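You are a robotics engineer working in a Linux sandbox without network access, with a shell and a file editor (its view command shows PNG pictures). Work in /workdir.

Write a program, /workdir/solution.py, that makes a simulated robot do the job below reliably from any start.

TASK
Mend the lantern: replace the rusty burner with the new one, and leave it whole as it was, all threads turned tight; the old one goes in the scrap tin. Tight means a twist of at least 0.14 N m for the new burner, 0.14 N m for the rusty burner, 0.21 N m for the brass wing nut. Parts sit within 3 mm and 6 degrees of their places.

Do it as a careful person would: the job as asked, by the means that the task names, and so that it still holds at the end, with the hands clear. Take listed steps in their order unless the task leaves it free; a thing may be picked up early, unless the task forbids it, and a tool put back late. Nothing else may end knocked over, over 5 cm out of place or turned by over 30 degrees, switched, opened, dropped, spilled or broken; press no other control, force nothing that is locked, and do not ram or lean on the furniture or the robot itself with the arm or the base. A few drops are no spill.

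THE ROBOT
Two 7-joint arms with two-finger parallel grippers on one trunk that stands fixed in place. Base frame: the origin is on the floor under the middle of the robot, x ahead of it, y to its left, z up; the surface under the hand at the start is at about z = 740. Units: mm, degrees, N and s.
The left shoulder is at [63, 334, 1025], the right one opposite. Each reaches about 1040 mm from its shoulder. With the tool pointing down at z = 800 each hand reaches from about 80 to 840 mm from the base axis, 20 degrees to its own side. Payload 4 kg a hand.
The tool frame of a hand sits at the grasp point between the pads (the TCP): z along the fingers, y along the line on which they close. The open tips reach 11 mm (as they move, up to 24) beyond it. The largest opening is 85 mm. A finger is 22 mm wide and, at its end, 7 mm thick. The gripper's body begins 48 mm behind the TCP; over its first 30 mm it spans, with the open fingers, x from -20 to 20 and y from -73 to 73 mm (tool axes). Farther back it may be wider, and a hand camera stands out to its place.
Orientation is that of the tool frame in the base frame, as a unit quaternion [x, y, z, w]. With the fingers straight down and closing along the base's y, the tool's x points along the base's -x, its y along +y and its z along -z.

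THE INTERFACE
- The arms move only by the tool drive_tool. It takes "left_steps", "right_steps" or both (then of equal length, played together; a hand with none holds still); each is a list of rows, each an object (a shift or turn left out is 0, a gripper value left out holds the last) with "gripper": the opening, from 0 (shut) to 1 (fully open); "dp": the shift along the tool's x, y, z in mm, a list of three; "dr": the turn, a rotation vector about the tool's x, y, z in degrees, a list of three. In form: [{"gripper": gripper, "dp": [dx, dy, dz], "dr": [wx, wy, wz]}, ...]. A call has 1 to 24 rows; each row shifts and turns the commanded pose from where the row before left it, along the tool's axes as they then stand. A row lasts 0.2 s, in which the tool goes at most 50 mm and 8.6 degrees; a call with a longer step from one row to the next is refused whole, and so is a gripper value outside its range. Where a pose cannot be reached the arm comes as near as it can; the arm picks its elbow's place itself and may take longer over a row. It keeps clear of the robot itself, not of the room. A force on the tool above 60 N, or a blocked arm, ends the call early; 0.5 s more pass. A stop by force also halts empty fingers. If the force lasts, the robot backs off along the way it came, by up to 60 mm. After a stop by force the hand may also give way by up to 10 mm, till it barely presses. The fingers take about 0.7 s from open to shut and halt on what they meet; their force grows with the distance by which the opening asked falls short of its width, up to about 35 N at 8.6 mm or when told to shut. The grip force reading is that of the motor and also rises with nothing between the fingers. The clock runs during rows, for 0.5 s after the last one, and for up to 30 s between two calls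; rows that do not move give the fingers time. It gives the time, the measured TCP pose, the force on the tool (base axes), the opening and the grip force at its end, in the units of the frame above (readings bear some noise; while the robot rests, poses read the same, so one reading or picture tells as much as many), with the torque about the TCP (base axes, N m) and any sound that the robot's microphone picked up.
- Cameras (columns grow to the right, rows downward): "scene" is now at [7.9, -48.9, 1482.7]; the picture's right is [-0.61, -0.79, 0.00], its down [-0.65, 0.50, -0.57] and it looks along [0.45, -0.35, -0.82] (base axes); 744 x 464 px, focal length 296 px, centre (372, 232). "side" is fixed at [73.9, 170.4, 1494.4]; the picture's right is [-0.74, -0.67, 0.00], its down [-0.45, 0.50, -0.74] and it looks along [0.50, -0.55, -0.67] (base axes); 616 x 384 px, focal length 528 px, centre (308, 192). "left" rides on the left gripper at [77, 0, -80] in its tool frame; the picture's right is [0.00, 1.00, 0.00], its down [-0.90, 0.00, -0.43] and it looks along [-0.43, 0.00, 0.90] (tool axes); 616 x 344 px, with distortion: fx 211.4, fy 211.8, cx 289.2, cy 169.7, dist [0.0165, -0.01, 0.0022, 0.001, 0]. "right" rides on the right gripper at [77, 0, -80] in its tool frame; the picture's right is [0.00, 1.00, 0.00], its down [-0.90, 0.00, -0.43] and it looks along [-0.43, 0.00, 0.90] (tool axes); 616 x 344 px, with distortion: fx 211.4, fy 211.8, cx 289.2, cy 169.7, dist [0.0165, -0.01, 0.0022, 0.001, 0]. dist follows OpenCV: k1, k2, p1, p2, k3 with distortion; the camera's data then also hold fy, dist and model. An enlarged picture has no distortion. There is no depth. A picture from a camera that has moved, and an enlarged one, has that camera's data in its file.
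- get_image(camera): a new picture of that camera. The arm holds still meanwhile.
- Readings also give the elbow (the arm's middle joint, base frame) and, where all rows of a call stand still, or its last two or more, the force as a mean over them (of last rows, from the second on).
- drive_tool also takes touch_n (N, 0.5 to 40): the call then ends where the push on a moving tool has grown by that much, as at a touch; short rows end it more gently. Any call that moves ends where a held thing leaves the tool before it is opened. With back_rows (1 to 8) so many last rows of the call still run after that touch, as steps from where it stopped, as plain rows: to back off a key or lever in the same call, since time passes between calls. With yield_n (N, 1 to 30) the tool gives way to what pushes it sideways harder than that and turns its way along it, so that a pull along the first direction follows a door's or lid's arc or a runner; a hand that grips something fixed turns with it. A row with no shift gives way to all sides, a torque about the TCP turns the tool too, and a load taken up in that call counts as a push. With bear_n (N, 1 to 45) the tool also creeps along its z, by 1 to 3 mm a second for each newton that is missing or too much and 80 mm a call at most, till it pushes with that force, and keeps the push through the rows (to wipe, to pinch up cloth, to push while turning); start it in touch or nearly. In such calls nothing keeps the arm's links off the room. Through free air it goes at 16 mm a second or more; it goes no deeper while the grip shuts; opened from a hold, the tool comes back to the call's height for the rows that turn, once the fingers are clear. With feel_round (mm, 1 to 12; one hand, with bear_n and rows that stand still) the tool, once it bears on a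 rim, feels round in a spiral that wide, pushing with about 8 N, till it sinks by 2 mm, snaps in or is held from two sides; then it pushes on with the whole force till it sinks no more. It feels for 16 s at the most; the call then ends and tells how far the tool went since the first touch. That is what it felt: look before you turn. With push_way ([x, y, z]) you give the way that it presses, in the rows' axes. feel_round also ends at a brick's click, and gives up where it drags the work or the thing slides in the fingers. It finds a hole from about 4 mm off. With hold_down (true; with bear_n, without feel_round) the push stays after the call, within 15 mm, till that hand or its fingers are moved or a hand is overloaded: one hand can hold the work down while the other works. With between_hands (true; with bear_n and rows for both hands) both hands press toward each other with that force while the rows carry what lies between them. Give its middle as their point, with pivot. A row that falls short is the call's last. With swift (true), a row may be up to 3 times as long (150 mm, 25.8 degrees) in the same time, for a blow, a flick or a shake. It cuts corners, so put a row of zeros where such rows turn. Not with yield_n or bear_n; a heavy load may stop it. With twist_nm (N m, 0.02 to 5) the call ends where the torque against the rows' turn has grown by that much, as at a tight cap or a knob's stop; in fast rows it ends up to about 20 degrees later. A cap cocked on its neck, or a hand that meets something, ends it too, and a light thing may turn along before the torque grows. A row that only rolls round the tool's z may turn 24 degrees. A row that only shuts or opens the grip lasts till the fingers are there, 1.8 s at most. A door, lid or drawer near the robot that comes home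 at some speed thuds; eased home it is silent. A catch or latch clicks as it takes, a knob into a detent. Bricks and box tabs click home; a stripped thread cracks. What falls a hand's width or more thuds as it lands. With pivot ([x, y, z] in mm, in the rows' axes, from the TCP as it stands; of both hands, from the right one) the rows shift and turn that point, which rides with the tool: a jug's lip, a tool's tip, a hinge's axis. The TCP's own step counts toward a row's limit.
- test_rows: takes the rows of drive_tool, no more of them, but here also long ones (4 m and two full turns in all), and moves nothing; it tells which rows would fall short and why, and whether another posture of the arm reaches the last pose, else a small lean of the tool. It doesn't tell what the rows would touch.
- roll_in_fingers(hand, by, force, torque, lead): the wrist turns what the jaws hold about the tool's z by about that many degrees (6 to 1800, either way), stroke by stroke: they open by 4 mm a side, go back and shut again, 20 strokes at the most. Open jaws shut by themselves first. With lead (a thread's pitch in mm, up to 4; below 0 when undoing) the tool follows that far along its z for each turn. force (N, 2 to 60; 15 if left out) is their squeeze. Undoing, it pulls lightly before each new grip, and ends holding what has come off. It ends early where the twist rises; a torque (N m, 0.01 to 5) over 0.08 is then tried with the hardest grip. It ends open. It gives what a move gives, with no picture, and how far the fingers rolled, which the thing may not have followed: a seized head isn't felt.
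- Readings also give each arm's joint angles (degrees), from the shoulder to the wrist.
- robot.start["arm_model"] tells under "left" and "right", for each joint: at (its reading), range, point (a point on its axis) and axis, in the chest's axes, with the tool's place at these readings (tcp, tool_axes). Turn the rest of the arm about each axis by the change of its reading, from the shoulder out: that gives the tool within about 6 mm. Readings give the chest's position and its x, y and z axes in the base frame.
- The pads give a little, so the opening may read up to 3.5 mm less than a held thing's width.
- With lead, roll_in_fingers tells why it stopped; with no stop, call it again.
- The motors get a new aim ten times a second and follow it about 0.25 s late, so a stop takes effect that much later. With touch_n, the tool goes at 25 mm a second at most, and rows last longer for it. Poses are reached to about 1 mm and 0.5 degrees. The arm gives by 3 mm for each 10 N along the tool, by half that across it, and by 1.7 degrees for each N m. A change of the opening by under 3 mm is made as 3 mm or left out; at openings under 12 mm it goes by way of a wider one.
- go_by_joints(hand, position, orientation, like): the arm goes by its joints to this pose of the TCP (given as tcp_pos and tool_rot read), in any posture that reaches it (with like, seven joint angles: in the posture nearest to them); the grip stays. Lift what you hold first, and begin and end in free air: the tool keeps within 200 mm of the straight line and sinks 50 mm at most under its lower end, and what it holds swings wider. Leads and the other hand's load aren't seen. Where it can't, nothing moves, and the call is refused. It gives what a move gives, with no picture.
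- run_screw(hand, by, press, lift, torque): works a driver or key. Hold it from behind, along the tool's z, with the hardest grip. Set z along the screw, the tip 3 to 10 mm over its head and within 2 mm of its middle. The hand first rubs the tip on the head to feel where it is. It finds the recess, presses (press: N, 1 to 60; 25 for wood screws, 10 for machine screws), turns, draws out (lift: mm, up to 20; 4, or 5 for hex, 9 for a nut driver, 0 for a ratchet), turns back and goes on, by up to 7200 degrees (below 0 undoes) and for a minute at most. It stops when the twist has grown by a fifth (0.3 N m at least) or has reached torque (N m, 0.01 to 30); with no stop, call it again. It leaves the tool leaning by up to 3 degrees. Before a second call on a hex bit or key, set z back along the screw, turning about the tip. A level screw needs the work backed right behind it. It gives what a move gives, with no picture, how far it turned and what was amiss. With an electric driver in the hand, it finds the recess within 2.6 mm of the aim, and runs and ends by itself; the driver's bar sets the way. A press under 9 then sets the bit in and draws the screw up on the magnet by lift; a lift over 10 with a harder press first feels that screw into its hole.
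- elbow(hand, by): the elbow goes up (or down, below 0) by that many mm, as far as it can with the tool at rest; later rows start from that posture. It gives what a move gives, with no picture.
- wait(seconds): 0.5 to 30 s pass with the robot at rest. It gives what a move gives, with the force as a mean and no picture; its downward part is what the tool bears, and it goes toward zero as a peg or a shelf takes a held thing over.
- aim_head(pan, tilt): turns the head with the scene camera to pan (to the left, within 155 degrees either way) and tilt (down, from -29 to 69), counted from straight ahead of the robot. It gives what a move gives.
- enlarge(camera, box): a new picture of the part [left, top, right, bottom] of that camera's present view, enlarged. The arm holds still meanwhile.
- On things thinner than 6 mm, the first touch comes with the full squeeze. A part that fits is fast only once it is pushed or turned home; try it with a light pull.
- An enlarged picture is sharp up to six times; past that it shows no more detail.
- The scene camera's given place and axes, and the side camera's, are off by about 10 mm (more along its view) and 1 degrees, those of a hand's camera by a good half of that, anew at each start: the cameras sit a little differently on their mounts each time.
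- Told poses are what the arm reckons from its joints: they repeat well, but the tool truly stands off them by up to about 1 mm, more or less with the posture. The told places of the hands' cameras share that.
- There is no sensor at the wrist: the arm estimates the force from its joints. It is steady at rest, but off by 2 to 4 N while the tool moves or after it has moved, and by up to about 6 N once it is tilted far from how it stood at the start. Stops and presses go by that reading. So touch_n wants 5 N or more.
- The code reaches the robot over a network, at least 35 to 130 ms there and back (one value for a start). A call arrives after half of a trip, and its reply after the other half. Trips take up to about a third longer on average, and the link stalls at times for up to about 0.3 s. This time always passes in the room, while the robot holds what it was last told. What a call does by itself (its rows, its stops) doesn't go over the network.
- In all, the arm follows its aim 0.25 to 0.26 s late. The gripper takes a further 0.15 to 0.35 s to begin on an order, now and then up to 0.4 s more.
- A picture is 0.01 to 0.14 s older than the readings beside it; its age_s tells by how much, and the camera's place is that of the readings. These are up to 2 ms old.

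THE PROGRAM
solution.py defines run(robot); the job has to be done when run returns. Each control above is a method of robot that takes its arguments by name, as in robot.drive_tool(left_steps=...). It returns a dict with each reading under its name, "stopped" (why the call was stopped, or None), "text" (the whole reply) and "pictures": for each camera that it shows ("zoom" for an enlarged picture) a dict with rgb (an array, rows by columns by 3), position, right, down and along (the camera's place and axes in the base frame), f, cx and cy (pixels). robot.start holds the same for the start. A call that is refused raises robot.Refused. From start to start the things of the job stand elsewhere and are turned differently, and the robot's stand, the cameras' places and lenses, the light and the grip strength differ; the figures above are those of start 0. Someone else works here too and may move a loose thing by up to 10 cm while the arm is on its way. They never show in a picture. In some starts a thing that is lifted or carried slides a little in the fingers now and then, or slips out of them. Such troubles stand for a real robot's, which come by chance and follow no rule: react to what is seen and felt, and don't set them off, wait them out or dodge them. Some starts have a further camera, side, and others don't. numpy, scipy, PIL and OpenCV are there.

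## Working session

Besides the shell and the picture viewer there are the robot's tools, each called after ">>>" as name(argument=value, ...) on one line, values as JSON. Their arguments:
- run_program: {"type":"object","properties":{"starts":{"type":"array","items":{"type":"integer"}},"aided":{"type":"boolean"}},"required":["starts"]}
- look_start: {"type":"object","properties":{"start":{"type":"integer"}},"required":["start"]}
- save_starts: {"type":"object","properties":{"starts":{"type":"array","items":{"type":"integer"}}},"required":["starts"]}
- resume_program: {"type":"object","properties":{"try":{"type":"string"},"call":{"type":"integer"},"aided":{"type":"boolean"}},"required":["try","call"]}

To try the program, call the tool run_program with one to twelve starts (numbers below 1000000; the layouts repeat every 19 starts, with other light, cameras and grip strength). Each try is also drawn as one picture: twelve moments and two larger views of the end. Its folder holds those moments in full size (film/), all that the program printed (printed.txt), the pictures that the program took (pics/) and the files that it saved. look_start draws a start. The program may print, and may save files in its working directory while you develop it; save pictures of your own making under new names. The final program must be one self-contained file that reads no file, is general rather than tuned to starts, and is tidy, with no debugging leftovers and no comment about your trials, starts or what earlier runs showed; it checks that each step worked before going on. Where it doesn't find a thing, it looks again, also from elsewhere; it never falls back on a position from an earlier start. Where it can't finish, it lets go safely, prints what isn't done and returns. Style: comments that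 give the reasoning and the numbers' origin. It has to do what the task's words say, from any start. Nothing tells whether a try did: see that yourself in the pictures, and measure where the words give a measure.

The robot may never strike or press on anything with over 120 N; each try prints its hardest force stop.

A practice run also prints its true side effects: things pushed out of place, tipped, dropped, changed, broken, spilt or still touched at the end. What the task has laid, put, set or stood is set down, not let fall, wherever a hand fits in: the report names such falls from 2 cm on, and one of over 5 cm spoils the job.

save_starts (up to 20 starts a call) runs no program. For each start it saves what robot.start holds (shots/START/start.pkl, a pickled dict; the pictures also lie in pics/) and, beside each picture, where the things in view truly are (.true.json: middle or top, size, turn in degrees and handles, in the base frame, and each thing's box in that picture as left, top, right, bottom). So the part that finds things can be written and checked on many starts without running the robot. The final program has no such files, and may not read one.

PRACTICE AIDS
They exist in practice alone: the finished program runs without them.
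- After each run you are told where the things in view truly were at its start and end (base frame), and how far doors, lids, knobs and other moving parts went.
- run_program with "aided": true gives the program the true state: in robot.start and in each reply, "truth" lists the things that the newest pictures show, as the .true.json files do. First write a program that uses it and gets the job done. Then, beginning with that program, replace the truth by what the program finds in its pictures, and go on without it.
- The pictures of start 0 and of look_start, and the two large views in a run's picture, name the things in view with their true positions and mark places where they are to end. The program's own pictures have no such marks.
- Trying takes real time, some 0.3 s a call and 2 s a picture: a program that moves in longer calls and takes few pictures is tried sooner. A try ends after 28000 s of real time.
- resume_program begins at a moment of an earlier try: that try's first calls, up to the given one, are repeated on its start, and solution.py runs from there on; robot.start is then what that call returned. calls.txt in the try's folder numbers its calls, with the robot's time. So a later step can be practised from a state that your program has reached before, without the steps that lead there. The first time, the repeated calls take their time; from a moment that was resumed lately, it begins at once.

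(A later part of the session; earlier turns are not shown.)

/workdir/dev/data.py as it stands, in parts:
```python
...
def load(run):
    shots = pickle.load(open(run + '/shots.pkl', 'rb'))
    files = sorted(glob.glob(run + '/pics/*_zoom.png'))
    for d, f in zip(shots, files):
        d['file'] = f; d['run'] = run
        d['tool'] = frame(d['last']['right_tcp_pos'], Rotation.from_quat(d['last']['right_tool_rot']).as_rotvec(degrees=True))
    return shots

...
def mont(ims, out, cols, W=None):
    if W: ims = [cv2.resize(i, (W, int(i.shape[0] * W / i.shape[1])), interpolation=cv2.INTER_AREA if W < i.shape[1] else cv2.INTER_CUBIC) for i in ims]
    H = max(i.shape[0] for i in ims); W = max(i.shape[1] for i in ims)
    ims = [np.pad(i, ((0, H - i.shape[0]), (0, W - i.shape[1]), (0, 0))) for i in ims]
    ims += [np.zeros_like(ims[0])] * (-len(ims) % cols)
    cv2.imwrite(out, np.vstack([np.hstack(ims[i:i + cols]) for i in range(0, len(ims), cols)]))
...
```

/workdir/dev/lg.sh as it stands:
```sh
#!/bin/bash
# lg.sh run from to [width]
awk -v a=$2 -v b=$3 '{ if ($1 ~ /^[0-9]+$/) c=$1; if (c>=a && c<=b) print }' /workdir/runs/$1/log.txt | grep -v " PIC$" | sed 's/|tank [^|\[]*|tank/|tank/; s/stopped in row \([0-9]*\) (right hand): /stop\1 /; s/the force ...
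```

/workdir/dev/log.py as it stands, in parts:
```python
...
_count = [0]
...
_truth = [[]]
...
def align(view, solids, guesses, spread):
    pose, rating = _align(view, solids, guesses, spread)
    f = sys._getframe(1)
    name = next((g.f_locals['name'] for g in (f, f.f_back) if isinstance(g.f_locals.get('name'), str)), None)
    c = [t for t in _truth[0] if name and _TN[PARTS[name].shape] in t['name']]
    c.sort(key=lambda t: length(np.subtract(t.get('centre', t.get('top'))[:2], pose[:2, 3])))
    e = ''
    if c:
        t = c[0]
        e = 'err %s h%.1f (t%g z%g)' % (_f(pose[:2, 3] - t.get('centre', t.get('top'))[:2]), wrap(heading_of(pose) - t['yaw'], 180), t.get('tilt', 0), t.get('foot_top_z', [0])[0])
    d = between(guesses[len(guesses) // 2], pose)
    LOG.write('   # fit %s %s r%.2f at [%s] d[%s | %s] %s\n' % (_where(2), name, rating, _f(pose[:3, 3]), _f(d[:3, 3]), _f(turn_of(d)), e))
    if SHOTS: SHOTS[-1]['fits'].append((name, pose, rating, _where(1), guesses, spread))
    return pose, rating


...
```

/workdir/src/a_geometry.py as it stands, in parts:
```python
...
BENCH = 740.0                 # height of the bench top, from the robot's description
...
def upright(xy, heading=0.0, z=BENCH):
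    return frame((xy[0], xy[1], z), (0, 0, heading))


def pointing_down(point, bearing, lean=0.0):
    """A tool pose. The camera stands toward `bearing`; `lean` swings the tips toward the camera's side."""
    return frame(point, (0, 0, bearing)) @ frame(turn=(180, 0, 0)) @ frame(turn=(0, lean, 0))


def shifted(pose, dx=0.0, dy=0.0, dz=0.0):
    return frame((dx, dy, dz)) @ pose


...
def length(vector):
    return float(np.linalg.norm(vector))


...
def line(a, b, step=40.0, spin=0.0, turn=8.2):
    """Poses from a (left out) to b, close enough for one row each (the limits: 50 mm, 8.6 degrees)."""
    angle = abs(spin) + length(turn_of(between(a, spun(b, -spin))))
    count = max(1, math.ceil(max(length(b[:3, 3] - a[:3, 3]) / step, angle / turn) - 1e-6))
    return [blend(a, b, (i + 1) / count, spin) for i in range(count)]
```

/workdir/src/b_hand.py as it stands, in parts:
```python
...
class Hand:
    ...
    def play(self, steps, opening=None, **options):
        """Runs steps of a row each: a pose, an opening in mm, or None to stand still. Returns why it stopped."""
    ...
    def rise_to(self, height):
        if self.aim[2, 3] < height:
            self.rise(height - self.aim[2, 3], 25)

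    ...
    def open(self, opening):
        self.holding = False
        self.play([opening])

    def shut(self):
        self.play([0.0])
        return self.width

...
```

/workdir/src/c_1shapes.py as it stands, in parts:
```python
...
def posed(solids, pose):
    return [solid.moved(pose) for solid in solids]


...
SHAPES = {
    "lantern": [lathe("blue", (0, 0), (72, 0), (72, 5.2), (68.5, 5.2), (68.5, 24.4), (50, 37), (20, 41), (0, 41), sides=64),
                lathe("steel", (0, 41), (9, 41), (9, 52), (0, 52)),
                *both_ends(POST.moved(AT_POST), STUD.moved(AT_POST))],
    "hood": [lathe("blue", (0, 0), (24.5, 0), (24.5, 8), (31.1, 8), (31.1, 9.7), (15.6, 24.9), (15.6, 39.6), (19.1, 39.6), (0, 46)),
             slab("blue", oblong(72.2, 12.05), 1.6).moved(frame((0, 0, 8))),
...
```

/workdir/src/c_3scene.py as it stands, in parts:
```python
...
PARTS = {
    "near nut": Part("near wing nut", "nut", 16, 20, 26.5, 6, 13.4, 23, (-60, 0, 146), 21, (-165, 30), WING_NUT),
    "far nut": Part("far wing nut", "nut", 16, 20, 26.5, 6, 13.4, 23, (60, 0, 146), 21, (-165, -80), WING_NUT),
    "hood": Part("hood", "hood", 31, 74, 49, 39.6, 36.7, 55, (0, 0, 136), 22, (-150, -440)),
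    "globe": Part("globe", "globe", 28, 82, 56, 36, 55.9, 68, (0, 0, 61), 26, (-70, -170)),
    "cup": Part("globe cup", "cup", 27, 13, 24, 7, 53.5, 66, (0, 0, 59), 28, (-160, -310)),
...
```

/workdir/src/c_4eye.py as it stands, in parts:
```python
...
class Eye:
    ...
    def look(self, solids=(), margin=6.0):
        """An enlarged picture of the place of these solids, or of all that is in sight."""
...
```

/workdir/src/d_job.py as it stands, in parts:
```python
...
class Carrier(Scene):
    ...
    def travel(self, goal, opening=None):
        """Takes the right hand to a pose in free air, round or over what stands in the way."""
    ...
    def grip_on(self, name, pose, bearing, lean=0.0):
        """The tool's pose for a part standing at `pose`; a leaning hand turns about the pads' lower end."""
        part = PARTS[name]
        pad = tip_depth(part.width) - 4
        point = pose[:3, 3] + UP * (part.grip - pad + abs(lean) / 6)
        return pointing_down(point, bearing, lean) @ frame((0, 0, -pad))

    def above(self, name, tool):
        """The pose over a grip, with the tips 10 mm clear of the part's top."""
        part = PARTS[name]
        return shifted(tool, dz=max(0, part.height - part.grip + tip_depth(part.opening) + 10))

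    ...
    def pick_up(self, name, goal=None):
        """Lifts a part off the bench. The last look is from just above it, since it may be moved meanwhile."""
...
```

```bash
cd /workdir && dev/lg.sh 041_start22 168 215 230; cat runs/041_start22/printed.txt
```

```text
168 t406 take_off/go_over/travel R15 [541.0 -142.2 909.9] b-47 F[-2 1 1] Tz0.24 w68.5 J-8,-73 e1369 L33 |globe 542 -142 842 y-15 t0 |tank 542 -142 820 y-15 t0 
   # fit measure_lantern/on_bench lantern r0.56 at [541.9 -141.8 740.0] d[0.0 0.1 -0.0 | 0.0 -0.0 -0.1] err -0.1 0.2 h-0.2 (t0 z740)
   # fit take_off/on_lantern globe r0.36 at [541.9 -142.0 801.0] d[0.1 -0.2 -0.0 | 0.0 0.0 0.0] err -0.1 -0.0 h-0.2 (t0 z801)
171 t407 take_off/close_on R1 [541.5 -142.3 909.3] b-47 F[-2 1 1] Tz0.19 w68.5 J-8,-72 e1368 L32 |globe 542 -142 842 y-15 t0 |tank 542 -142 820 y-15 t0 
172 t410 take_off/close_on R11 [541.1 -142.1 857.0] b-47 F[-2 -0 1] Tz0.07 w68.5 J-7,-73 e1351 L32 |globe 542 -142 842 y-15 t0 |tank 542 -142 820 y-15 t0 
173 t411 take_off/close_on/shut R1 [542.0 -141.5 857.9] b-47 F[-1 -1 3] Tz0.03 w56.1 J-7,-73 e1352 L32 |globe 542 -142 842 y-15 t0 |tank 542 -142 820 y-15 t0 
174 t414 take_off/shed_cup R8 [541.7 -141.7 867.1] b-47 F[-1 1 -0] Tz0.05 w56.1 J-7,-73 e1355 L32 |globe 542 -142 851 y-15 t0 |tank 542 -142 820 y-15 t0 
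   # fit shed_cup/cup_rises None r0.43 at [540.7 -142.2 799.0] d[-1.0 -0.8 -0.0 | -0.0 -0.0 0.0] 
   # fit shed_cup/cup_rises None r0.32 at [541.9 -143.2 804.3] d[0.4 -1.4 -1.7 | 0.0 -0.0 -0.0] 
176 t416 take_off R6 [541.7 -142.2 889.4] b-47 F[-0 0 -0] Tz0.03 w46.0 J-7,-72 e1362 L32 |globe 540 -141 850 y-20 t2 |tank 542 -142 820 y-15 t0 
177 t419 park/set_down/travel R11 [477.0 -304.9 824.7] b-14 F[3 7 21] Tz0.08 w43.3 J-16,-31 e1380 L33 |globe 475 -304 781 y9 t1 |tank 542 -142 820 y-15 t0 
178 t420 set_down/travel/arrive R1 [477.1 -305.9 824.8] b-15 F[7 14 41] Tz-0.10 w43.3 J-16,-30 e1380 L32 |globe 475 -305 781 y9 t1 |tank 542 -142 820 y-15 t0 
179 t421 set_down/travel/arrive R1 [473.6 -310.6 821.2] b-15 F[-2 -0 4] Tz0.16 w45.1 J-15,-30 e1378 L3 |globe 472 -310 781 y6 t0 |tank 542 -142 820 y-15 t0 ['stops so far: 1, the hardest at 60 N', 'stop1 the force on the tool pass
180 t422 set_down/travel/arrive R1 [473.2 -310.6 821.1] b-15 F[-0 -2 20] Tz0.19 w45.1 J-15,-30 e1379 L2 |globe 472 -310 781 y6 t0 |tank 542 -142 820 y-15 t0 ['stops so far: 1, the hardest at 60 N']
   # TROUBLE set_down/travel/arrive: ('the right hand does not get to its place',)
181 t423 park/set_down/travel R1 [473.2 -310.5 821.1] b-15 F[-0 -2 20] Tz0.20 w45.1 J-15,-30 e1379 L2 |globe 472 -310 781 y6 t0 |tank 542 -142 820 y-15 t0 ['stops so far: 1, the hardest at 60 N']
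182 t423 set_down/travel/arrive R1 [473.2 -310.6 821.1] b-15 F[0 -3 35] Tz0.18 w45.1 J-15,-30 e1379 L2 |globe 472 -310 781 y6 t0 |tank 542 -142 820 y-15 t0 ['stops so far: 1, the hardest at 60 N']
183 t424 set_down/travel/arrive R1 [473.2 -310.4 820.8] b-15 F[2 -5 49] Tz0.38 w45.1 J-15,-31 e1378 L2 |globe 472 -310 781 y6 t0 |tank 542 -142 820 y-15 t0 ['stops so far: 1, the hardest at 60 N']
184 t425 set_down/travel/arrive R1 [471.1 -309.7 811.2] b-15 F[6 -5 44] Tz0.31 w50.8 J-14,-31 e1374 L2 |globe 472 -310 781 y6 t0 |tank 542 -142 820 y-15 t0 ['stops so far: 1, the hardest at 60 N']
   # fit set_down/in_hand globe r0.36 at [472.2 -310.0 775.8] d[0.5 0.7 -8.6 | 0.0 0.1 0.0] err 0.2 0.0 h-20.8 (t0 z740)
186 t427 put_down/park/set_down R2 [470.9 -309.7 811.2] b-15 F[9 -5 35] Tz0.17 w50.8 J-14,-31 e1375 L3 |globe 472 -310 781 y6 t0 |tank 542 -142 820 y-15 t0 ['stops so far: 1, the hardest at 60 N']
187 t428 put_down/park/set_down R7 [470.7 -309.8 811.3] b-15 F[-2 0 2] Tz0.06 w50.8 J-14,-31 e1375 L2 |globe 471 -310 781 y6 t0 |tank 542 -142 820 y-15 t0 ['stops so far: 1, the hardest at 60 N', 'stop3 touch
188 t430 set_down/let_go/open R1 [471.0 -308.8 811.2] b-15 F[-1 1 -1] Tz-0.02 w72.0 J-14,-31 e1375 L1 |globe 472 -310 781 y6 t0 |tank 542 -142 820 y-15 t0 ['stops so far: 1, the hardest at 60 N']
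189 t431 put_down/park/set_down R4 [470.4 -309.1 863.5] b-15 F[-1 0 -1] Tz0.10 w72.0 J-16,-29 e1397 L0 |globe 472 -310 781 y6 t0 |tank 542 -142 820 y-15 t0 ['stops so far: 1, the hardest at 60 N']
   # fit confirm/on_bench globe r0.37 at [472.6 -310.1 740.0] d[0.7 0.3 -0.0 | -0.0 -0.0 0.0] err 0.6 -0.1 h-21.2 (t0 z740)
191 t432 recover/let_go/open R1 [470.5 -309.1 863.0] b-15 F[-1 0 -1] Tz0.10 w72.0 J-16,-29 e1397 L0 |globe 472 -310 781 y6 t0 |tank 542 -142 820 y-15 t0 ['stops so far: 1, the hardest at 60 N']
192 t434 recover/clear_of R5 [470.3 -308.7 915.9] b-15 F[-1 0 -1] Tz-0.06 w72.0 J-17,-27 e1413 L0 |globe 472 -310 781 y6 t0 |tank 542 -142 820 y-15 t0 ['stops so far: 1, the hardest at 60 N']
193 t435 pick_up/lift_elbow Relbow [470.2 -308.6 915.4] b-15 F[-1 0 -1] Tz-0.04 w72.0 J-17,-27 e1413 L0 |globe 472 -310 781 y6 t0 |tank 542 -142 820 y-15 t0 ['stops so far: 1, the hardest at 60 N']
194 t436 pick_up/travel R3 [474.2 -308.9 847.8] b-15 F[-1 1 0] Tz0.04 w76.0 J-15,-29 e1389 L1 |globe 472 -310 781 y6 t0 |tank 542 -142 820 y-15 t0 ['stops so far: 1, the hardest at 60 N']
195 t437 pick_up/travel/arrive R1 [472.5 -310.6 848.2] b-15 F[-1 0 0] Tz0.04 w76.0 J-15,-28 e1390 L1 |globe 472 -310 781 y6 t0 |tank 542 -142 820 y-15 t0 ['stops so far: 1, the hardest at 60 N']
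   # fit confirm/on_bench globe r0.36 at [472.6 -309.9 740.0] d[-0.0 0.2 -0.0 | 0.0 -0.0 0.0] err 0.6 0.1 h-21.2 (t0 z740)
197 t438 pick_up/close_on R1 [472.5 -310.6 848.1] b-15 F[-0 0 0] Tz0.05 w76.0 J-15,-28 e1390 L1 |globe 472 -310 781 y6 t0 |tank 542 -142 820 y-15 t0 ['stops so far: 1, the hardest at 60 N']
198 t440 pick_up/close_on R11 [472.7 -310.2 796.1] b-15 F[-2 1 1] Tz0.22 w76.0 J-14,-32 e1366 L2 |globe 472 -310 781 y6 t0 |tank 542 -142 820 y-15 t0 ['stops so far: 1, the hardest at 60 N']
199 t442 pick_up/close_on/shut R1 [472.3 -310.0 796.2] b-15 F[-2 1 1] Tz0.08 w55.2 J-14,-31 e1366 L1 |globe 472 -310 781 y6 t0 |tank 542 -142 820 y-15 t0 ['stops so far: 1, the hardest at 60 N']
200 t444 pick_up R4 [472.5 -310.1 812.6] b-15 F[-1 1 -1] Tz0.03 w55.2 J-14,-31 e1374 L2 |globe 472 -310 797 y6 t0 |tank 542 -142 820 y-15 t0 ['stops so far: 1, the hardest at 60 N']
201 t444 park/set_down/travel R1 [470.4 -310.2 812.8] b-15 F[-1 1 -1] Tz0.23 w55.2 J-14,-31 e1374 L1 |globe 470 -310 797 y6 t0 |tank 542 -142 820 y-15 t0 ['stops so far: 1, the hardest at 60 N']
   # fit set_down/in_hand globe r0.32 at [470.5 -310.2 792.3] d[-0.2 0.7 5.7 | 0.0 0.1 0.0] err 0.5 -0.2 h-21.2 (t0 z756)
203 t446 park/set_down R4 [469.7 -309.9 802.4] b-15 F[-1 1 -2] Tz0.16 w55.2 J-14,-31 e1370 L1 |globe 470 -310 787 y6 t0 |tank 542 -142 820 y-15 t0 ['stops so far: 1, the hardest at 60 N']
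204 t448 park/set_down R7 [469.6 -309.9 796.0] b-15 F[-2 0 -1] Tz0.27 w55.2 J-14,-31 e1366 L1 |globe 470 -310 781 y6 t0 |tank 542 -142 820 y-15 t0 ['stops so far: 1, the hardest at 60 N', 'stop6 touch
205 t449 set_down/let_go/open R1 [469.6 -309.9 796.0] b-15 F[-1 0 -1] Tz0.26 w72.5 J-14,-31 e1366 L1 |globe 470 -310 781 y6 t0 |tank 542 -142 820 y-15 t0 ['stops so far: 1, the hardest at 60 N']
206 t450 park/set_down R4 [469.6 -310.2 848.9] b-15 F[-2 0 -1] Tz0.03 w72.5 J-16,-29 e1390 L1 |globe 470 -310 781 y6 t0 |tank 542 -142 820 y-15 t0 ['stops so far: 1, the hardest at 60 N']
   # fit confirm/on_bench globe r0.36 at [470.0 -309.9 740.0] d[0.4 0.1 -0.0 | 0.0 -0.0 0.0] err -0.0 0.1 h-21.2 (t0 z740)
208 t452 take_off/go_over/lift_elbow Relbow [469.6 -310.4 848.3] b-15 F[-2 0 -1] Tz0.03 w72.5 J-16,-29 e1390 L1 |globe 470 -310 781 y6 t0 |tank 542 -142 820 y-15 t0 ['stops so far: 1, the hardest at 60 N']
209 t454 take_off/go_over/travel R7 [542.5 -141.7 838.3] b-48 F[-2 1 -0] Tz0.14 w66.4 J-5,-72 e1344 L1 |tank 542 -142 820 y-15 t0 ['stops so far: 1, the hardest at 60 N']
   # fit measure_lantern/on_bench lantern r0.55 at [541.6 -141.8 740.0] d[-0.2 -0.1 -0.0 | 0.0 -0.0 -0.1] err -0.4 0.2 h-0.2 (t0 z740)
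   # fit take_off/on_lantern cup r0.42 at [540.9 -142.3 799.0] d[-0.5 -0.6 -0.0 | 0.0 -0.0 0.0] err -0.1 0.7 h-0.2 (t0 z799)
212 t456 take_off/close_on R1 [541.2 -142.7 838.9] b-48 F[-1 0 -0] Tz0.23 w66.4 J-5,-72 e1345 L1 |tank 542 -142 820 y-15 t0 ['stops so far: 1, the hardest at 60 N']
213 t457 take_off/close_on R4 [540.5 -142.5 822.8] b-48 F[-2 1 -1] Tz-0.04 w66.4 J-6,-73 e1338 L1 |burner 542 -142 802 y-15 t0 |tank 542 -142 820 y-15 t0 ['stops so far: 1, the hardest at 60 N']
214 t458 take_off/close_on/shut R1 [540.7 -142.4 822.6] b-48 F[-1 1 -1] Tz0.06 w54.4 J-6,-73 e1338 L1 |burner 542 -142 802 y-15 t0 |tank 542 -142 820 y-15 t0 ['stops so far: 1, the hardest at 60 N']
215 t461 take_off R9 [540.6 -142.5 857.1] b-48 F[-1 0 -2] Tz0.01 w54.4 J-7,-73 e1352 L1 |cup 541 -143 840 y-15 t0 |tank 542 -142 820 y-15 t0 ['stops so far: 1, the hardest at 60 N']
! 180 the right hand does not get to its place
The lantern is whole again with the new burner in it, and the rusty one is in the scrap tin.
```

```bash
cd /workdir && dev/lg.sh 041_start16 28 50 230; echo; dev/lg.sh 041_start16 460 491 230
```

```text
28 t56 pick_up/travel R24 [464.2 -117.2 885.9] b-15 F[2 -1 2] Tz-0.12 w50.4 J34,-23 e1378 L-1 |burner 457 -117 759 y-104 t0 |tank 644 -142 820 y-117 t0 
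29 t58 pick_up/travel R2 [463.3 -117.5 809.1] b-15 F[-0 -1 1] Tz0.08 w50.4 J29,-18 e1347 L-1 |burner 457 -117 759 y-104 t0 |tank 644 -142 820 y-117 t0 
   # fit confirm/on_bench new r0.55 at [457.5 -117.6 740.0] d[-5.5 -0.6 -0.0 | 0.0 0.0 0.0] err 0.5 -0.6 h-76.0 (t0 z740)
31 t58 pick_up/close_on R1 [458.5 -118.0 809.9] b-15 F[1 -2 1] Tz0.01 w50.4 J29,-18 e1350 L-1 |burner 457 -117 759 y-104 t0 |tank 644 -142 820 y-117 t0 
32 t61 pick_up/close_on R9 [457.3 -117.4 767.9] b-15 F[0 -2 -0] Tz0.20 w50.4 J26,-16 e1329 L-1 |burner 457 -117 759 y-104 t0 |tank 644 -142 820 y-117 t0 
33 t63 pick_up/close_on/shut R1 [457.2 -117.4 768.0] b-15 F[0 -2 -0] Tz0.20 w34.0 J26,-16 e1329 L-1 |burner 457 -117 759 y-104 t0 |tank 644 -142 820 y-117 t0 
34 t64 pick_up R4 [456.8 -117.7 784.7] b-15 F[1 -1 -2] Tz-0.22 w34.0 J27,-17 e1338 L-1 |burner 457 -118 775 y-104 t0 |tank 644 -142 820 y-117 t0 
35 t66 park/set_down/travel R10 [415.7 -235.0 784.0] b-15 F[0 -1 1] Tz-0.03 w21.3 J25,-0 e1369 L-1 |burner 419 -236 759 y-96 t0 |tank 644 -142 820 y-117 t0 ['stop6 the held thing left the tool; the commanded pose is now the measur
   # TROUBLE park/set_down/travel: ('the part slipped out of the fingers',)
36 t67 recover/let_go/open R1 [415.5 -235.4 784.4] b-15 F[1 -1 1] Tz-0.08 w42.4 J25,-0 e1369 L-1 |burner 419 -236 759 y-96 t0 |tank 644 -142 820 y-117 t0 
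37 t68 recover/clear_of R4 [415.0 -234.9 826.3] b-15 F[-0 -1 0] Tz-0.20 w42.4 J30,-5 e1390 L-0 |burner 419 -236 759 y-96 t0 |tank 644 -142 820 y-117 t0 
38 t70 recover/search/rise_to R5 [415.2 -236.2 940.6] b-15 F[0 -3 -1] Tz-0.12 w42.4 J36,-16 e1427 L-1 |burner 419 -236 759 y-96 t0 |tank 644 -142 820 y-117 t0 
39 t72 recover/search/open R1 [415.3 -236.2 940.3] b-15 F[0 -3 -1] Tz-0.14 w85.1 J36,-16 e1427 L-1 |burner 419 -236 759 y-96 t0 |tank 644 -142 820 y-117 t0 
41 t73 recover/search/travel R3 [416.1 -240.9 829.7] b-15 F[-0 -2 0] Tz-0.08 w85.1 J30,-4 e1391 L-1 |burner 419 -236 759 y-96 t0 |tank 644 -142 820 y-117 t0 
42 t74 search/travel/arrive R1 [418.5 -239.7 830.3] b-15 F[1 -1 0] Tz0.02 w85.1 J30,-4 e1391 L-1 |burner 419 -236 759 y-96 t0 |tank 644 -142 820 y-117 t0 
   # fit search/on_bench new r0.56 at [418.9 -236.5 740.0] d[0.9 3.5 -0.0 | -0.0 0.0 0.0] err -0.1 -0.5 h-84.0 (t0 z740)
44 t75 pick_up/lift_elbow Relbow [418.7 -240.1 830.4] b-15 F[0 -1 -1] Tz0.05 w85.1 J19,-13 e1397 L-1 |burner 419 -236 759 y-96 t0 |tank 644 -142 820 y-117 t0 
45 t77 pick_up/travel R1 [419.3 -237.5 810.3] b-15 F[1 -2 0] Tz0.13 w50.4 J18,-12 e1387 L-0 |burner 419 -236 759 y-96 t0 |tank 644 -142 820 y-117 t0 
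   # fit confirm/on_bench new r0.54 at [418.7 -236.4 740.0] d[-0.2 0.0 -0.0 | -0.0 -0.0 -0.0] err -0.3 -0.4 h-84.0 (t0 z740)
47 t78 pick_up/close_on R1 [418.9 -235.4 810.6] b-15 F[-0 -2 0] Tz0.10 w50.4 J18,-12 e1387 L-1 |burner 419 -236 759 y-96 t0 |tank 644 -142 820 y-117 t0 
48 t80 pick_up/close_on R9 [419.2 -236.8 768.3] b-15 F[1 -1 0] Tz0.06 w50.4 J14,-9 e1364 L-0 |burner 419 -236 759 y-96 t0 |tank 644 -142 820 y-117 t0 
49 t81 pick_up/close_on/shut R1 [419.1 -236.8 768.4] b-15 F[1 -1 0] Tz0.06 w33.6 J14,-9 e1364 L-1 |burner 419 -237 759 y-96 t0 |tank 644 -142 820 y-117 t0 
50 t83 pick_up R4 [418.8 -236.7 784.2] b-15 F[-1 -2 1] Tz-0.29 w33.6 J15,-10 e1374 L-1 |burner 418 -236 775 y-96 t0 |tank 644 -142 820 y-117 t0 

460 t1008 put_back/release_hold L8 [428.3 259.0 1081.0] b100 F[1 -0 -1] Tz0.03 w0.0 J37,-104 e1440 L-1 |bracket 510 342 802 y-90 t0 |tank 542 -145 820 y165 t0 
461 t1008 put_back/release_hold/lift_elbow Lelbow [428.4 258.6 1080.9] b100 F[1 -0 -1] Tz0.03 w0.0 J37,-104 e1439 L-1 |bracket 510 342 802 y-90 t0 |tank 542 -145 820 y165 t0 
462 t1010 carry_lantern/pick_up/lift_elbow Relbow [599.7 -160.2 979.4] b65 F[3 -1 1] Tz0.06 w23.2 J-22,38 e1347 L-1 |nut 600 -161 896 y-90 t0 |tank 542 -145 820 y165 t0 
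463 t1015 carry_lantern/pick_up/travel R16 [542.8 -144.9 978.1] b-45 F[2 -1 2] Tz0.04 w69.9 J3,-64 e1383 L-1 |hood 542 -145 913 y165 t0 |tank 542 -145 820 y165 t0 
   # fit confirm/on_bench lantern r0.58 at [542.3 -144.8 740.0] d[0.4 0.1 -0.0 | 0.0 -0.0 0.1] err 0.3 0.2 h-0.2 (t0 z740)
465 t1016 carry_lantern/pick_up/close_on R1 [542.9 -145.0 977.7] b-45 F[2 -1 2] Tz0.08 w69.9 J3,-64 e1383 L-1 |hood 542 -145 913 y165 t0 |tank 542 -145 820 y165 t0 
466 t1019 carry_lantern/pick_up/close_on R11 [541.4 -145.0 926.8] b-45 F[1 -2 2] Tz0.21 w69.9 J3,-64 e1373 L-1 |hood 542 -145 913 y165 t0 |tank 542 -145 820 y165 t0 
467 t1021 pick_up/close_on/shut R1 [541.8 -144.6 926.9] b-45 F[2 -1 2] Tz0.14 w37.6 J3,-64 e1373 L-1 |hood 542 -145 913 y165 t0 |tank 542 -145 820 y165 t0 
468 t1023 put_back/carry_lantern/pick_up R4 [543.0 -144.1 947.8] b-45 F[2 -1 2] Tz-0.02 w4.0 J3,-64 e1378 L-1 |hood 541 -143 913 y135 t0 |tank 541 -143 820 y135 t0 ['stop4 the held thing left the tool; the commanded pose is now th
   # TROUBLE put_back/carry_lantern/pick_up: ('the part slipped out of the fingers',)
469 t1025 recover/let_go/open R1 [542.9 -144.1 946.7] b-45 F[3 0 1] Tz0.18 w61.9 J3,-64 e1378 L-1 |hood 541 -143 913 y135 t0 |tank 541 -143 820 y135 t0 
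470 t1026 recover/clear_of R5 [542.7 -144.7 998.2] b-45 F[2 -1 -0] Tz-0.03 w61.9 J3,-64 e1387 L-1 |hood 541 -143 913 y135 t0 |tank 541 -143 820 y135 t0 
471 t1027 carry_lantern/pick_up/lift_elbow Relbow [542.7 -144.7 997.9] b-45 F[2 -2 -0] Tz-0.03 w61.9 J3,-64 e1387 L-1 |hood 541 -143 913 y135 t0 |tank 541 -143 820 y135 t0 
472 t1029 carry_lantern/pick_up/travel R6 [544.8 -145.4 977.5] b-90 F[2 -2 1] Tz-0.03 w69.9 J14,-105 e1382 L-1 |hood 541 -143 913 y135 t0 |tank 541 -143 820 y135 t0 
   # fit confirm/on_bench lantern r0.36 at [541.2 -142.6 740.0] d[-3.9 1.8 -0.0 | 0.0 -0.0 -19.0] err 0.2 0.4 h10.8 (t0 z740)
474 t1030 confirm/search/open R1 [544.2 -145.6 977.1] b-90 F[2 -1 1] Tz0.00 w85.1 J14,-105 e1382 L-1 |hood 541 -143 913 y135 t0 |tank 541 -143 820 y135 t0 
   # fit search/candidates lantern r0.56 at [541.2 -142.8 740.0] d[3.2 -13.8 -0.0 | 0.0 0.0 -45.1] err 0.2 0.2 h-0.1 (t0 z740)
476 t1034 confirm/search/travel R10 [540.5 -143.6 997.7] b-15 F[2 -1 1] Tz-0.01 w85.1 J-3,-37 e1388 L-1 |hood 541 -143 913 y135 t0 |tank 541 -143 820 y135 t0 
   # fit search/on_bench lantern r0.56 at [541.2 -142.8 740.0] d[0.0 0.0 -0.0 | 0.0 0.0 -0.1] err 0.2 0.2 h-0.2 (t0 z740)
478 t1039 carry_lantern/pick_up/travel R13 [541.2 -141.5 977.2] b-120 F[3 1 1] Tz0.09 w69.9 J22,-132 e1381 L-1 |hood 541 -143 913 y135 t0 |tank 541 -143 820 y135 t0 
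   # fit confirm/on_bench lantern r0.57 at [541.4 -142.5 740.0] d[-0.1 0.4 -0.0 | 0.0 0.0 0.1] err 0.4 0.5 h-0.1 (t0 z740)
480 t1040 carry_lantern/pick_up/close_on R1 [541.7 -143.3 977.1] b-120 F[2 1 1] Tz0.06 w69.9 J22,-132 e1381 L-1 |hood 541 -143 913 y135 t0 |tank 541 -143 820 y135 t0 
481 t1043 carry_lantern/pick_up/close_on R11 [541.5 -142.7 926.2] b-120 F[2 -2 2] Tz0.18 w69.9 J21,-130 e1370 L-1 |hood 541 -143 913 y135 t0 |tank 541 -143 820 y135 t0 
482 t1045 pick_up/close_on/shut R1 [541.4 -142.7 926.3] b-120 F[2 -1 1] Tz0.18 w36.9 J21,-130 e1370 L-1 |hood 541 -143 913 y135 t0 |tank 541 -143 820 y135 t0 
483 t1046 put_back/carry_lantern/pick_up R4 [541.7 -142.7 942.0] b-120 F[1 -1 -4] Tz-0.16 w36.9 J22,-131 e1373 L-1 |hood 541 -143 929 y135 t0 |tank 541 -143 835 y135 t0 
484 t1050 carry_lantern/set_down/travel R14 [644.1 -141.7 940.4] b-12 F[3 -2 -2] Tz0.06 w36.9 J-4,-31 e1312 L-1 |hood 644 -142 927 y-117 t0 |tank 644 -143 834 y-117 t0 
485 t1051 put_back/carry_lantern/set_down R1 [643.8 -141.5 942.5] b-12 F[4 -2 -3] Tz-0.03 w36.9 J-4,-31 e1312 L-1 |hood 644 -142 929 y-117 t0 |tank 643 -142 836 y-117 t0 
486 t1054 put_back/carry_lantern/set_down R13 [644.5 -141.0 926.6] b-12 F[1 -1 -1] Tz0.13 w36.9 J-4,-31 e1310 L-2 |hood 644 -141 913 y-117 t0 |tank 644 -142 820 y-117 t0 ['stop12 touch
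487 t1055 set_down/let_go/open R1 [644.0 -141.8 926.6] b-12 F[2 -1 2] Tz0.09 w66.3 J-4,-31 e1310 L-2 |hood 644 -142 913 y-117 t0 |tank 644 -142 820 y-117 t0 
488 t1057 put_back/carry_lantern/set_down R4 [643.7 -141.0 977.8] b-12 F[2 -2 -0] Tz-0.04 w66.3 J-3,-31 e1318 L-2 |hood 644 -142 913 y-117 t0 |tank 644 -142 820 y-117 t0 
   # fit confirm/on_bench lantern r0.59 at [644.6 -141.1 740.0] d[-0.4 -1.0 -0.0 | -0.0 -0.0 0.2] err 0.6 0.9 h0.0 (t0 z740)
490 t1058 stand_clear/open R1 [643.7 -141.2 977.6] b-12 F[2 -2 -0] Tz-0.03 w76.4 J-3,-31 e1318 L-2 |hood 644 -142 913 y-117 t0 |tank 644 -142 820 y-117 t0 
491 t1059 stand_clear/rise_to R2 [643.7 -141.1 1009.6] b-12 F[3 -2 -0] Tz-0.09 w76.4 J-3,-31 e1320 L-1 |hood 644 -142 913 y-117 t0 |tank 644 -142 820 y-117 t0 
mount -7.2 0.1 0.8 -0.62 0.13 0.47
```

```bash
cd /workdir && cat > tmp/c.py <<'EOF'
import os
rng = np.random.default_rng(int.from_bytes(os.urandom(4), 'little'))
def where(tn, near):
    self.eye.look()
    c = [t for t in _truth[0] if tn in t['name'] and 'centre' in t]
    c.sort(key=lambda t: length(np.subtract(t['centre'][:2], near)))
    return c[0]
def close(name, t, h):
    pose = upright(t['centre'])
    self.travel(shifted(self.above(name, self.grip_on(name, pose, -15)), dz=20), 85)
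    self.eye.look(posed(SHAPES[PARTS[name].shape], pose), 25)
    print(name, 'h%.0f' % h, t['centre'], t['yaw'], t['tilt'], t['foot_top_z'], 'call', _count[0])
spot = np.array([480., -330.])
for name, tn, n in (('far nut', 'wing nut', 7), ('near nut', 'wing nut', 7), ('new', 'new burner', 3), ('hood', 'hood', 1)):
    self.pick_up(name)
    for i in range(n):
        hand.rise_to(BENCH + 80)
        self.load = None
        hand.holding = False
        h = rng.uniform(50, 170)
        start = pointing_down((*(spot + (0, 30)), BENCH + PARTS[name].grip + h), -15 if name != 'hood' else -105, rng.uniform(-25, 25))
        self.travel(start)
        hand.play(line(start, shifted(start, 0, -80), 20), 70)
        hand.rise_to(BENCH + 200)
        t = where(tn, spot)
        close(name, t, h)
        if i < n - 1:
            hand.open(55)
            self.travel(pointing_down((*t['centre'][:2], BENCH + 24.5), rng.uniform(-60, 30)))
            hand.shut()
    self.at[name] = upright(t['centre'])
    spot += (-25, -80)
EOF
python dev/mk.py real runs/038_start8 165 tmp/c.py
```

```text
(no output)
```

>>> resume_program(try="038_start8", call=165, aided=true)

```text
start 8: the program ran to its end; ended at 689 s after 211 calls; force stops 0; side effects: lantern tank is still touched; picture: runs/042_start8/film.png
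truly, at the start (base frame, mm): lantern tank middle [516.0, -273.0, 820.0], turned -72.0 degrees; globe cup middle [516.0, -273.0, 805.0], turned -72.0 degrees; glass globe middle [516.0, -273.0, 842.0], turned -72.0 degrees; lantern hood middle [516.0, -273.0, 913.0], turned -72.0 degrees; new burner middle [676.0, -110.0, 759.0], turned 75.0 degrees; brass wing nut middle [497.0, -216.0, 896.0], turned -72.0 degrees; brass wing nut middle [535.0, -330.0, 896.0], turned -72.0 degrees; rusty burner middle [516.0, -273.0, 802.0], turned -72.0 degrees; scrap tin top [625.0, -450.0, 744.0], turned -90.0 degrees
truly, at the end (base frame, mm): lantern tank middle [542.0, -143.0, 820.0], turned -15.0 degrees; globe cup middle [542.0, -143.0, 805.0], turned -15.0 degrees; glass globe middle [542.0, -143.0, 842.0], turned -15.0 degrees; lantern hood middle [405.0, -574.0, 777.0], turned -102.0 degrees; new burner middle [450.0, -559.0, 759.0], turned 59.0 degrees; brass wing nut middle [342.0, -528.0, 746.0], turned -33.0 degrees; brass wing nut middle [513.0, -352.0, 747.0], turned -7.0 degrees; rusty burner middle [542.0, -143.0, 802.0], turned -15.0 degrees; scrap tin top [595.0, -487.0, 744.0], turned -94.0 degrees; scrap tin middle [595.0, -487.0, 757.0], turned -94.0 degrees; fork bracket middle [560.0, 292.0, 802.0], turned -90.0 degrees; lantern leaflet middle [849.0, -538.0, 873.0], turned -84.0 degrees
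far nut h75 [439.0, -294.0, 750.0] 145.0 180 [740.0, 760.0] call 180
far nut h128 [518.0, -405.0, 747.0] 143.0 90 [735.0, 758.0] call 190
far nut h119 [548.0, -430.0, 746.0] 12.0 117 [735.0, 757.0] call 200
far nut h163 [535.0, -425.0, 747.0] -29.0 98 [736.0, 757.0] call 211
far nut h147 [521.0, -417.0, 747.0] -91.0 90 [735.0, 758.0] call 223
far nut h156 [569.0, -337.0, 750.0] -179.0 180 [740.0, 760.0] call 233
far nut h142 [385.0, -369.0, 750.0] -154.0 180 [740.0, 760.0] call 243
near nut h169 [442.0, -424.0, 747.0] -63.0 90 [735.0, 758.0] call 257
near nut h118 [476.0, -335.0, 750.0] 68.0 0 [740.0, 760.0] call 267
near nut h89 [438.0, -448.0, 750.0] -104.0 180 [740.0, 760.0] call 277
near nut h99 [385.0, -369.0, 750.0] -154.0 180 [740.0, 760.0] call 288
near nut h161 [516.0, -423.0, 747.0] 74.0 90 [735.0, 758.0] call 301
near nut h156 [524.0, -334.0, 746.0] 48.0 117 [735.0, 757.0] call 311
near nut h127 [513.0, -352.0, 747.0] -7.0 90 [735.0, 758.0] call 321
new h61 [501.0, -507.0, 753.0] 60.0 121 [726.0, 780.0] call 342
new h67 [309.0, -490.0, 753.0] -36.0 121 [726.0, 780.0] call 352
new h104 [448.0, -559.0, 759.0] 58.0 0 [740.0, 778.0] call 362
hood h79 [405.0, -574.0, 777.0] -102.0 0 [740.0, 813.0] call 376
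```

```bash
cd /workdir && cat dev/data.py; python - <<'EOF'
import sys; sys.path.insert(0,'dev')
import pickle, glob, cv2, numpy as np
sh=pickle.load(open('runs/042_start8/shots.pkl','rb'))
print(len(sh), sorted(glob.glob('runs/042_start8/pics/*.png'))[:6])
print([(s['call'],s['where']) for s in sh][:10])
EOF
```

```text
import sys, glob, pickle, os
import numpy as np, cv2
os.chdir('/workdir')
for f in ['src/a_geometry.py', 'src/b_hand.py'] + sorted(glob.glob('src/c_*.py')) + ['src/d_job.py']:
    exec(compile(open(f).read(), f, 'exec'), globals())
TN = {"nut": "wing nut", "hood": "lantern hood", "globe": "glass globe", "cup": "globe cup", "rusty": "rusty burner",
      "burner": "new burner", "lantern": "lantern tank", "tin": "scrap tin"}

def load(run):
    shots = pickle.load(open(run + '/shots.pkl', 'rb'))
    files = sorted(glob.glob(run + '/pics/*_zoom.png'))
    for d, f in zip(shots, files):
        d['file'] = f; d['run'] = run
        d['tool'] = frame(d['last']['right_tcp_pos'], Rotation.from_quat(d['last']['right_tool_rot']).as_rotvec(degrees=True))
    return shots

def picture(d):
    return dict(d['cam'], rgb=cv2.imread(d['file'])[..., ::-1].copy())

def trues(d, shape):
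    return [upright(t['centre'], t['yaw'], t['foot_top_z'][0]) for t in d['truth'] or [] if TN[shape] in t['name'] and 'centre' in t]

def true(d, shape, near=None):
    c = trues(d, shape)
    if not c: return None
    if near is not None:
        c.sort(key=lambda p: apart(p, near))
        return spun(c[0], 180 * round((heading_of(near) - heading_of(c[0])) / 180))
    return c[0]

def mont(ims, out, cols, W=None):
    if W: ims = [cv2.resize(i, (W, int(i.shape[0] * W / i.shape[1])), interpolation=cv2.INTER_AREA if W < i.shape[1] else cv2.INTER_CUBIC) for i in ims]
    H = max(i.shape[0] for i in ims); W = max(i.shape[1] for i in ims)
    ims = [np.pad(i, ((0, H - i.shape[0]), (0, W - i.shape[1]), (0, 0))) for i in ims]
    ims += [np.zeros_like(ims[0])] * (-len(ims) % cols)
    cv2.imwrite(out, np.vstack([np.hstack(ims[i:i + cols]) for i in range(0, len(ims), cols)]))
RUNS = sorted(glob.glob('runs/031_*') + glob.glob('runs/034_*'))
MOUNT = frame((77, 0, -80), (-19.97, -19.99, 88.3))
def told(d):
    c = d['cam']; C = np.eye(4)
    C[:3, :3] = Rotation.from_matrix(np.column_stack([c['right'], c['down'], c['along']])).as_matrix()
    tool = C @ np.linalg.inv(MOUNT); tool[:3, 3] = d['last']['right_tcp_pos']
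    return tool
def view(d, mount=MOUNT):
    tool = told(d)
    v = View(picture(d), tool, d['last']['right_width'])
    v.pose, v.screens = tool @ mount, posed(fingers(d['last']['right_width']), tool); v.raw = picture(d)['rgb']
    return v
def draw(v, sets, scale=1, reach=None):
    im = cv2.resize(v.raw[..., ::-1].copy(), None, fx=scale, fy=scale, interpolation=cv2.INTER_CUBIC)
    for (pts, ac), col in sets:
        if not len(pts): continue
        for p in (v.project(pts) + 0.5) * scale - 0.5:
            cv2.circle(im, (int(p[0] * 16), int(p[1] * 16)), 10, col, -1, cv2.LINE_AA, 4)
    return im
def whole(pose, names=('near nut', 'far nut', 'hood', 'globe', 'cup', 'rusty')):
    return posed(SHAPES['lantern'] + [s for n in names for s in posed(SHAPES[PARTS[n].shape], frame(PARTS[n].seat))], pose)
43 ['runs/042_start8/pics/205_zoom.png', 'runs/042_start8/pics/209_zoom.png', 'runs/042_start8/pics/218_zoom.png', 'runs/042_start8/pics/221_zoom.png', 'runs/042_start8/pics/229_zoom.png', 'runs/042_start8/pics/231_zoom.png']
[(169, 'pick_up/confirm/on_bench'), (178, 'where'), (180, 'close'), (188, 'where'), (190, 'close'), (198, 'where'), (200, 'close'), (209, 'where'), (211, 'close'), (221, 'where')]
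```

```bash
cd /workdir && python - <<'EOF'
import sys; sys.path.insert(0,'dev')
from data import *
sh=[d for d in load('runs/042_start8') if d['where']=='close']
ims=[]
for d in sh:
    im=cv2.imread(d['file']); h,w=im.shape[:2]
    im=im[h//5:h-h//5, w//5:w-w//5]
    im=cv2.resize(im,(260,260)); cv2.putText(im,str(d['call']),(3,14),0,0.5,(255,255,255),1); ims.append(im)
mont(ims,'tmp/m.png',6)
print([t for t in sh[1]['truth'] if 'nut' in t['name']])
EOF
```

```text
[{'name': 'brass wing nut', 'centre': [370.0, -110.0, 750.0], 'size': [31.0, 14.0, 20.0], 'yaw': -45.0, 'tilt': 0, 'foot_top_z': [740.0, 760.0]}, {'name': 'brass wing nut', 'centre': [518.0, -405.0, 747.0], 'size': [31.0, 14.0, 20.0], 'yaw': 143.0, 'tilt': 90, 'foot_top_z': [735.0, 758.0]}]
```

View /workdir/tmp/m.png

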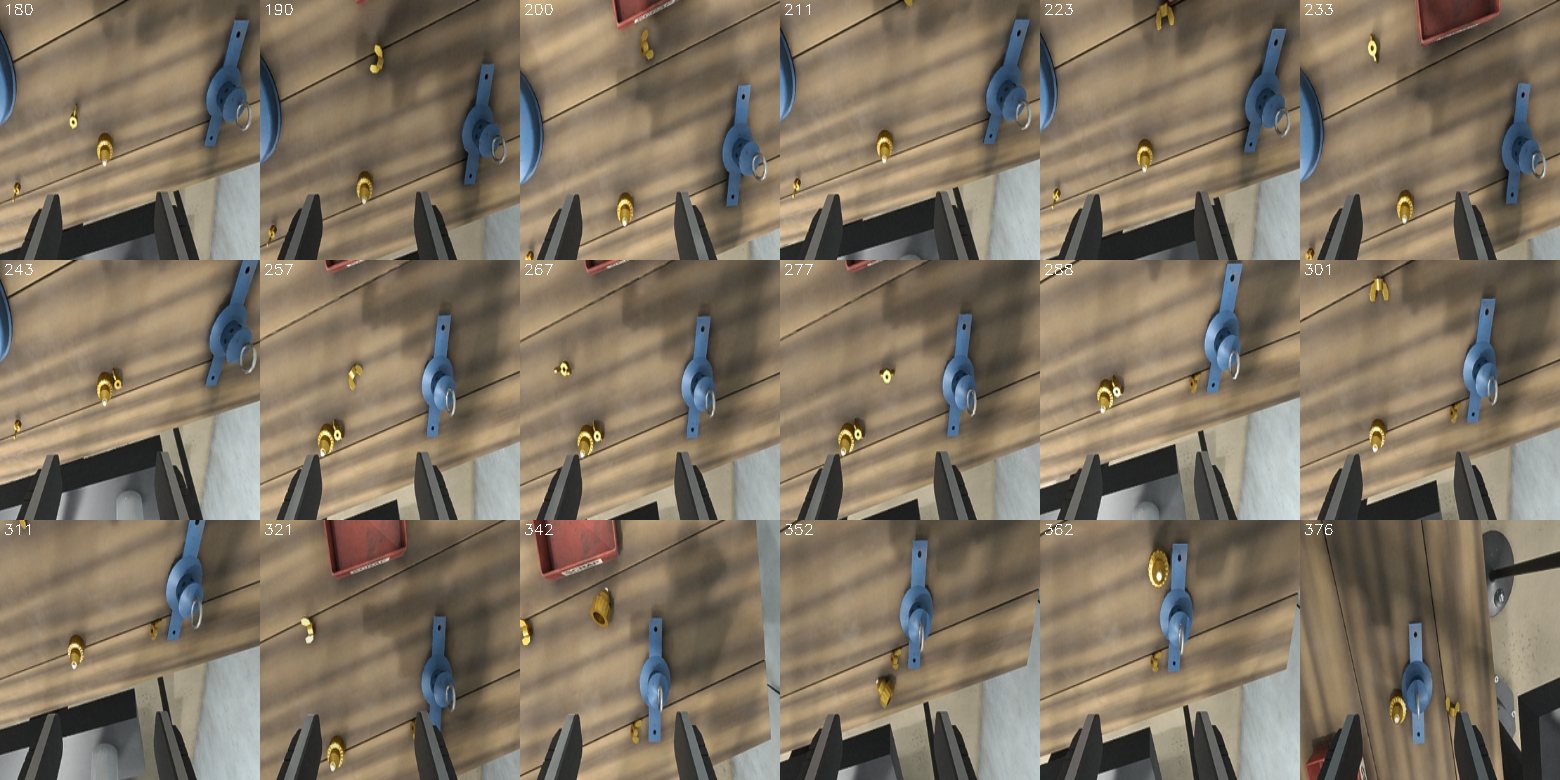

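```bash
cd /workdir && sed -i "s|    for d, f in zip(shots, files):|    for d, f in zip(shots, files[len(files) - len(shots):]):|" dev/data.py && python - <<'EOF'
import sys; sys.path.insert(0,'dev')
from data import *
sh=[d for d in load('runs/042_start8') if d['where']=='close']
ims=[]
for d in sh:
    im=cv2.imread(d['file']); h,w=im.shape[:2]
    im=im[h//6:h-h//6, w//6:w-w//6]
    im=cv2.resize(im,(260,260)); cv2.putText(im,str(d['call']),(3,14),0,0.5,(255,255,255),1); ims.append(im)
mont(ims,'tmp/m.png',6)
EOF
```

```text
(no output)
```

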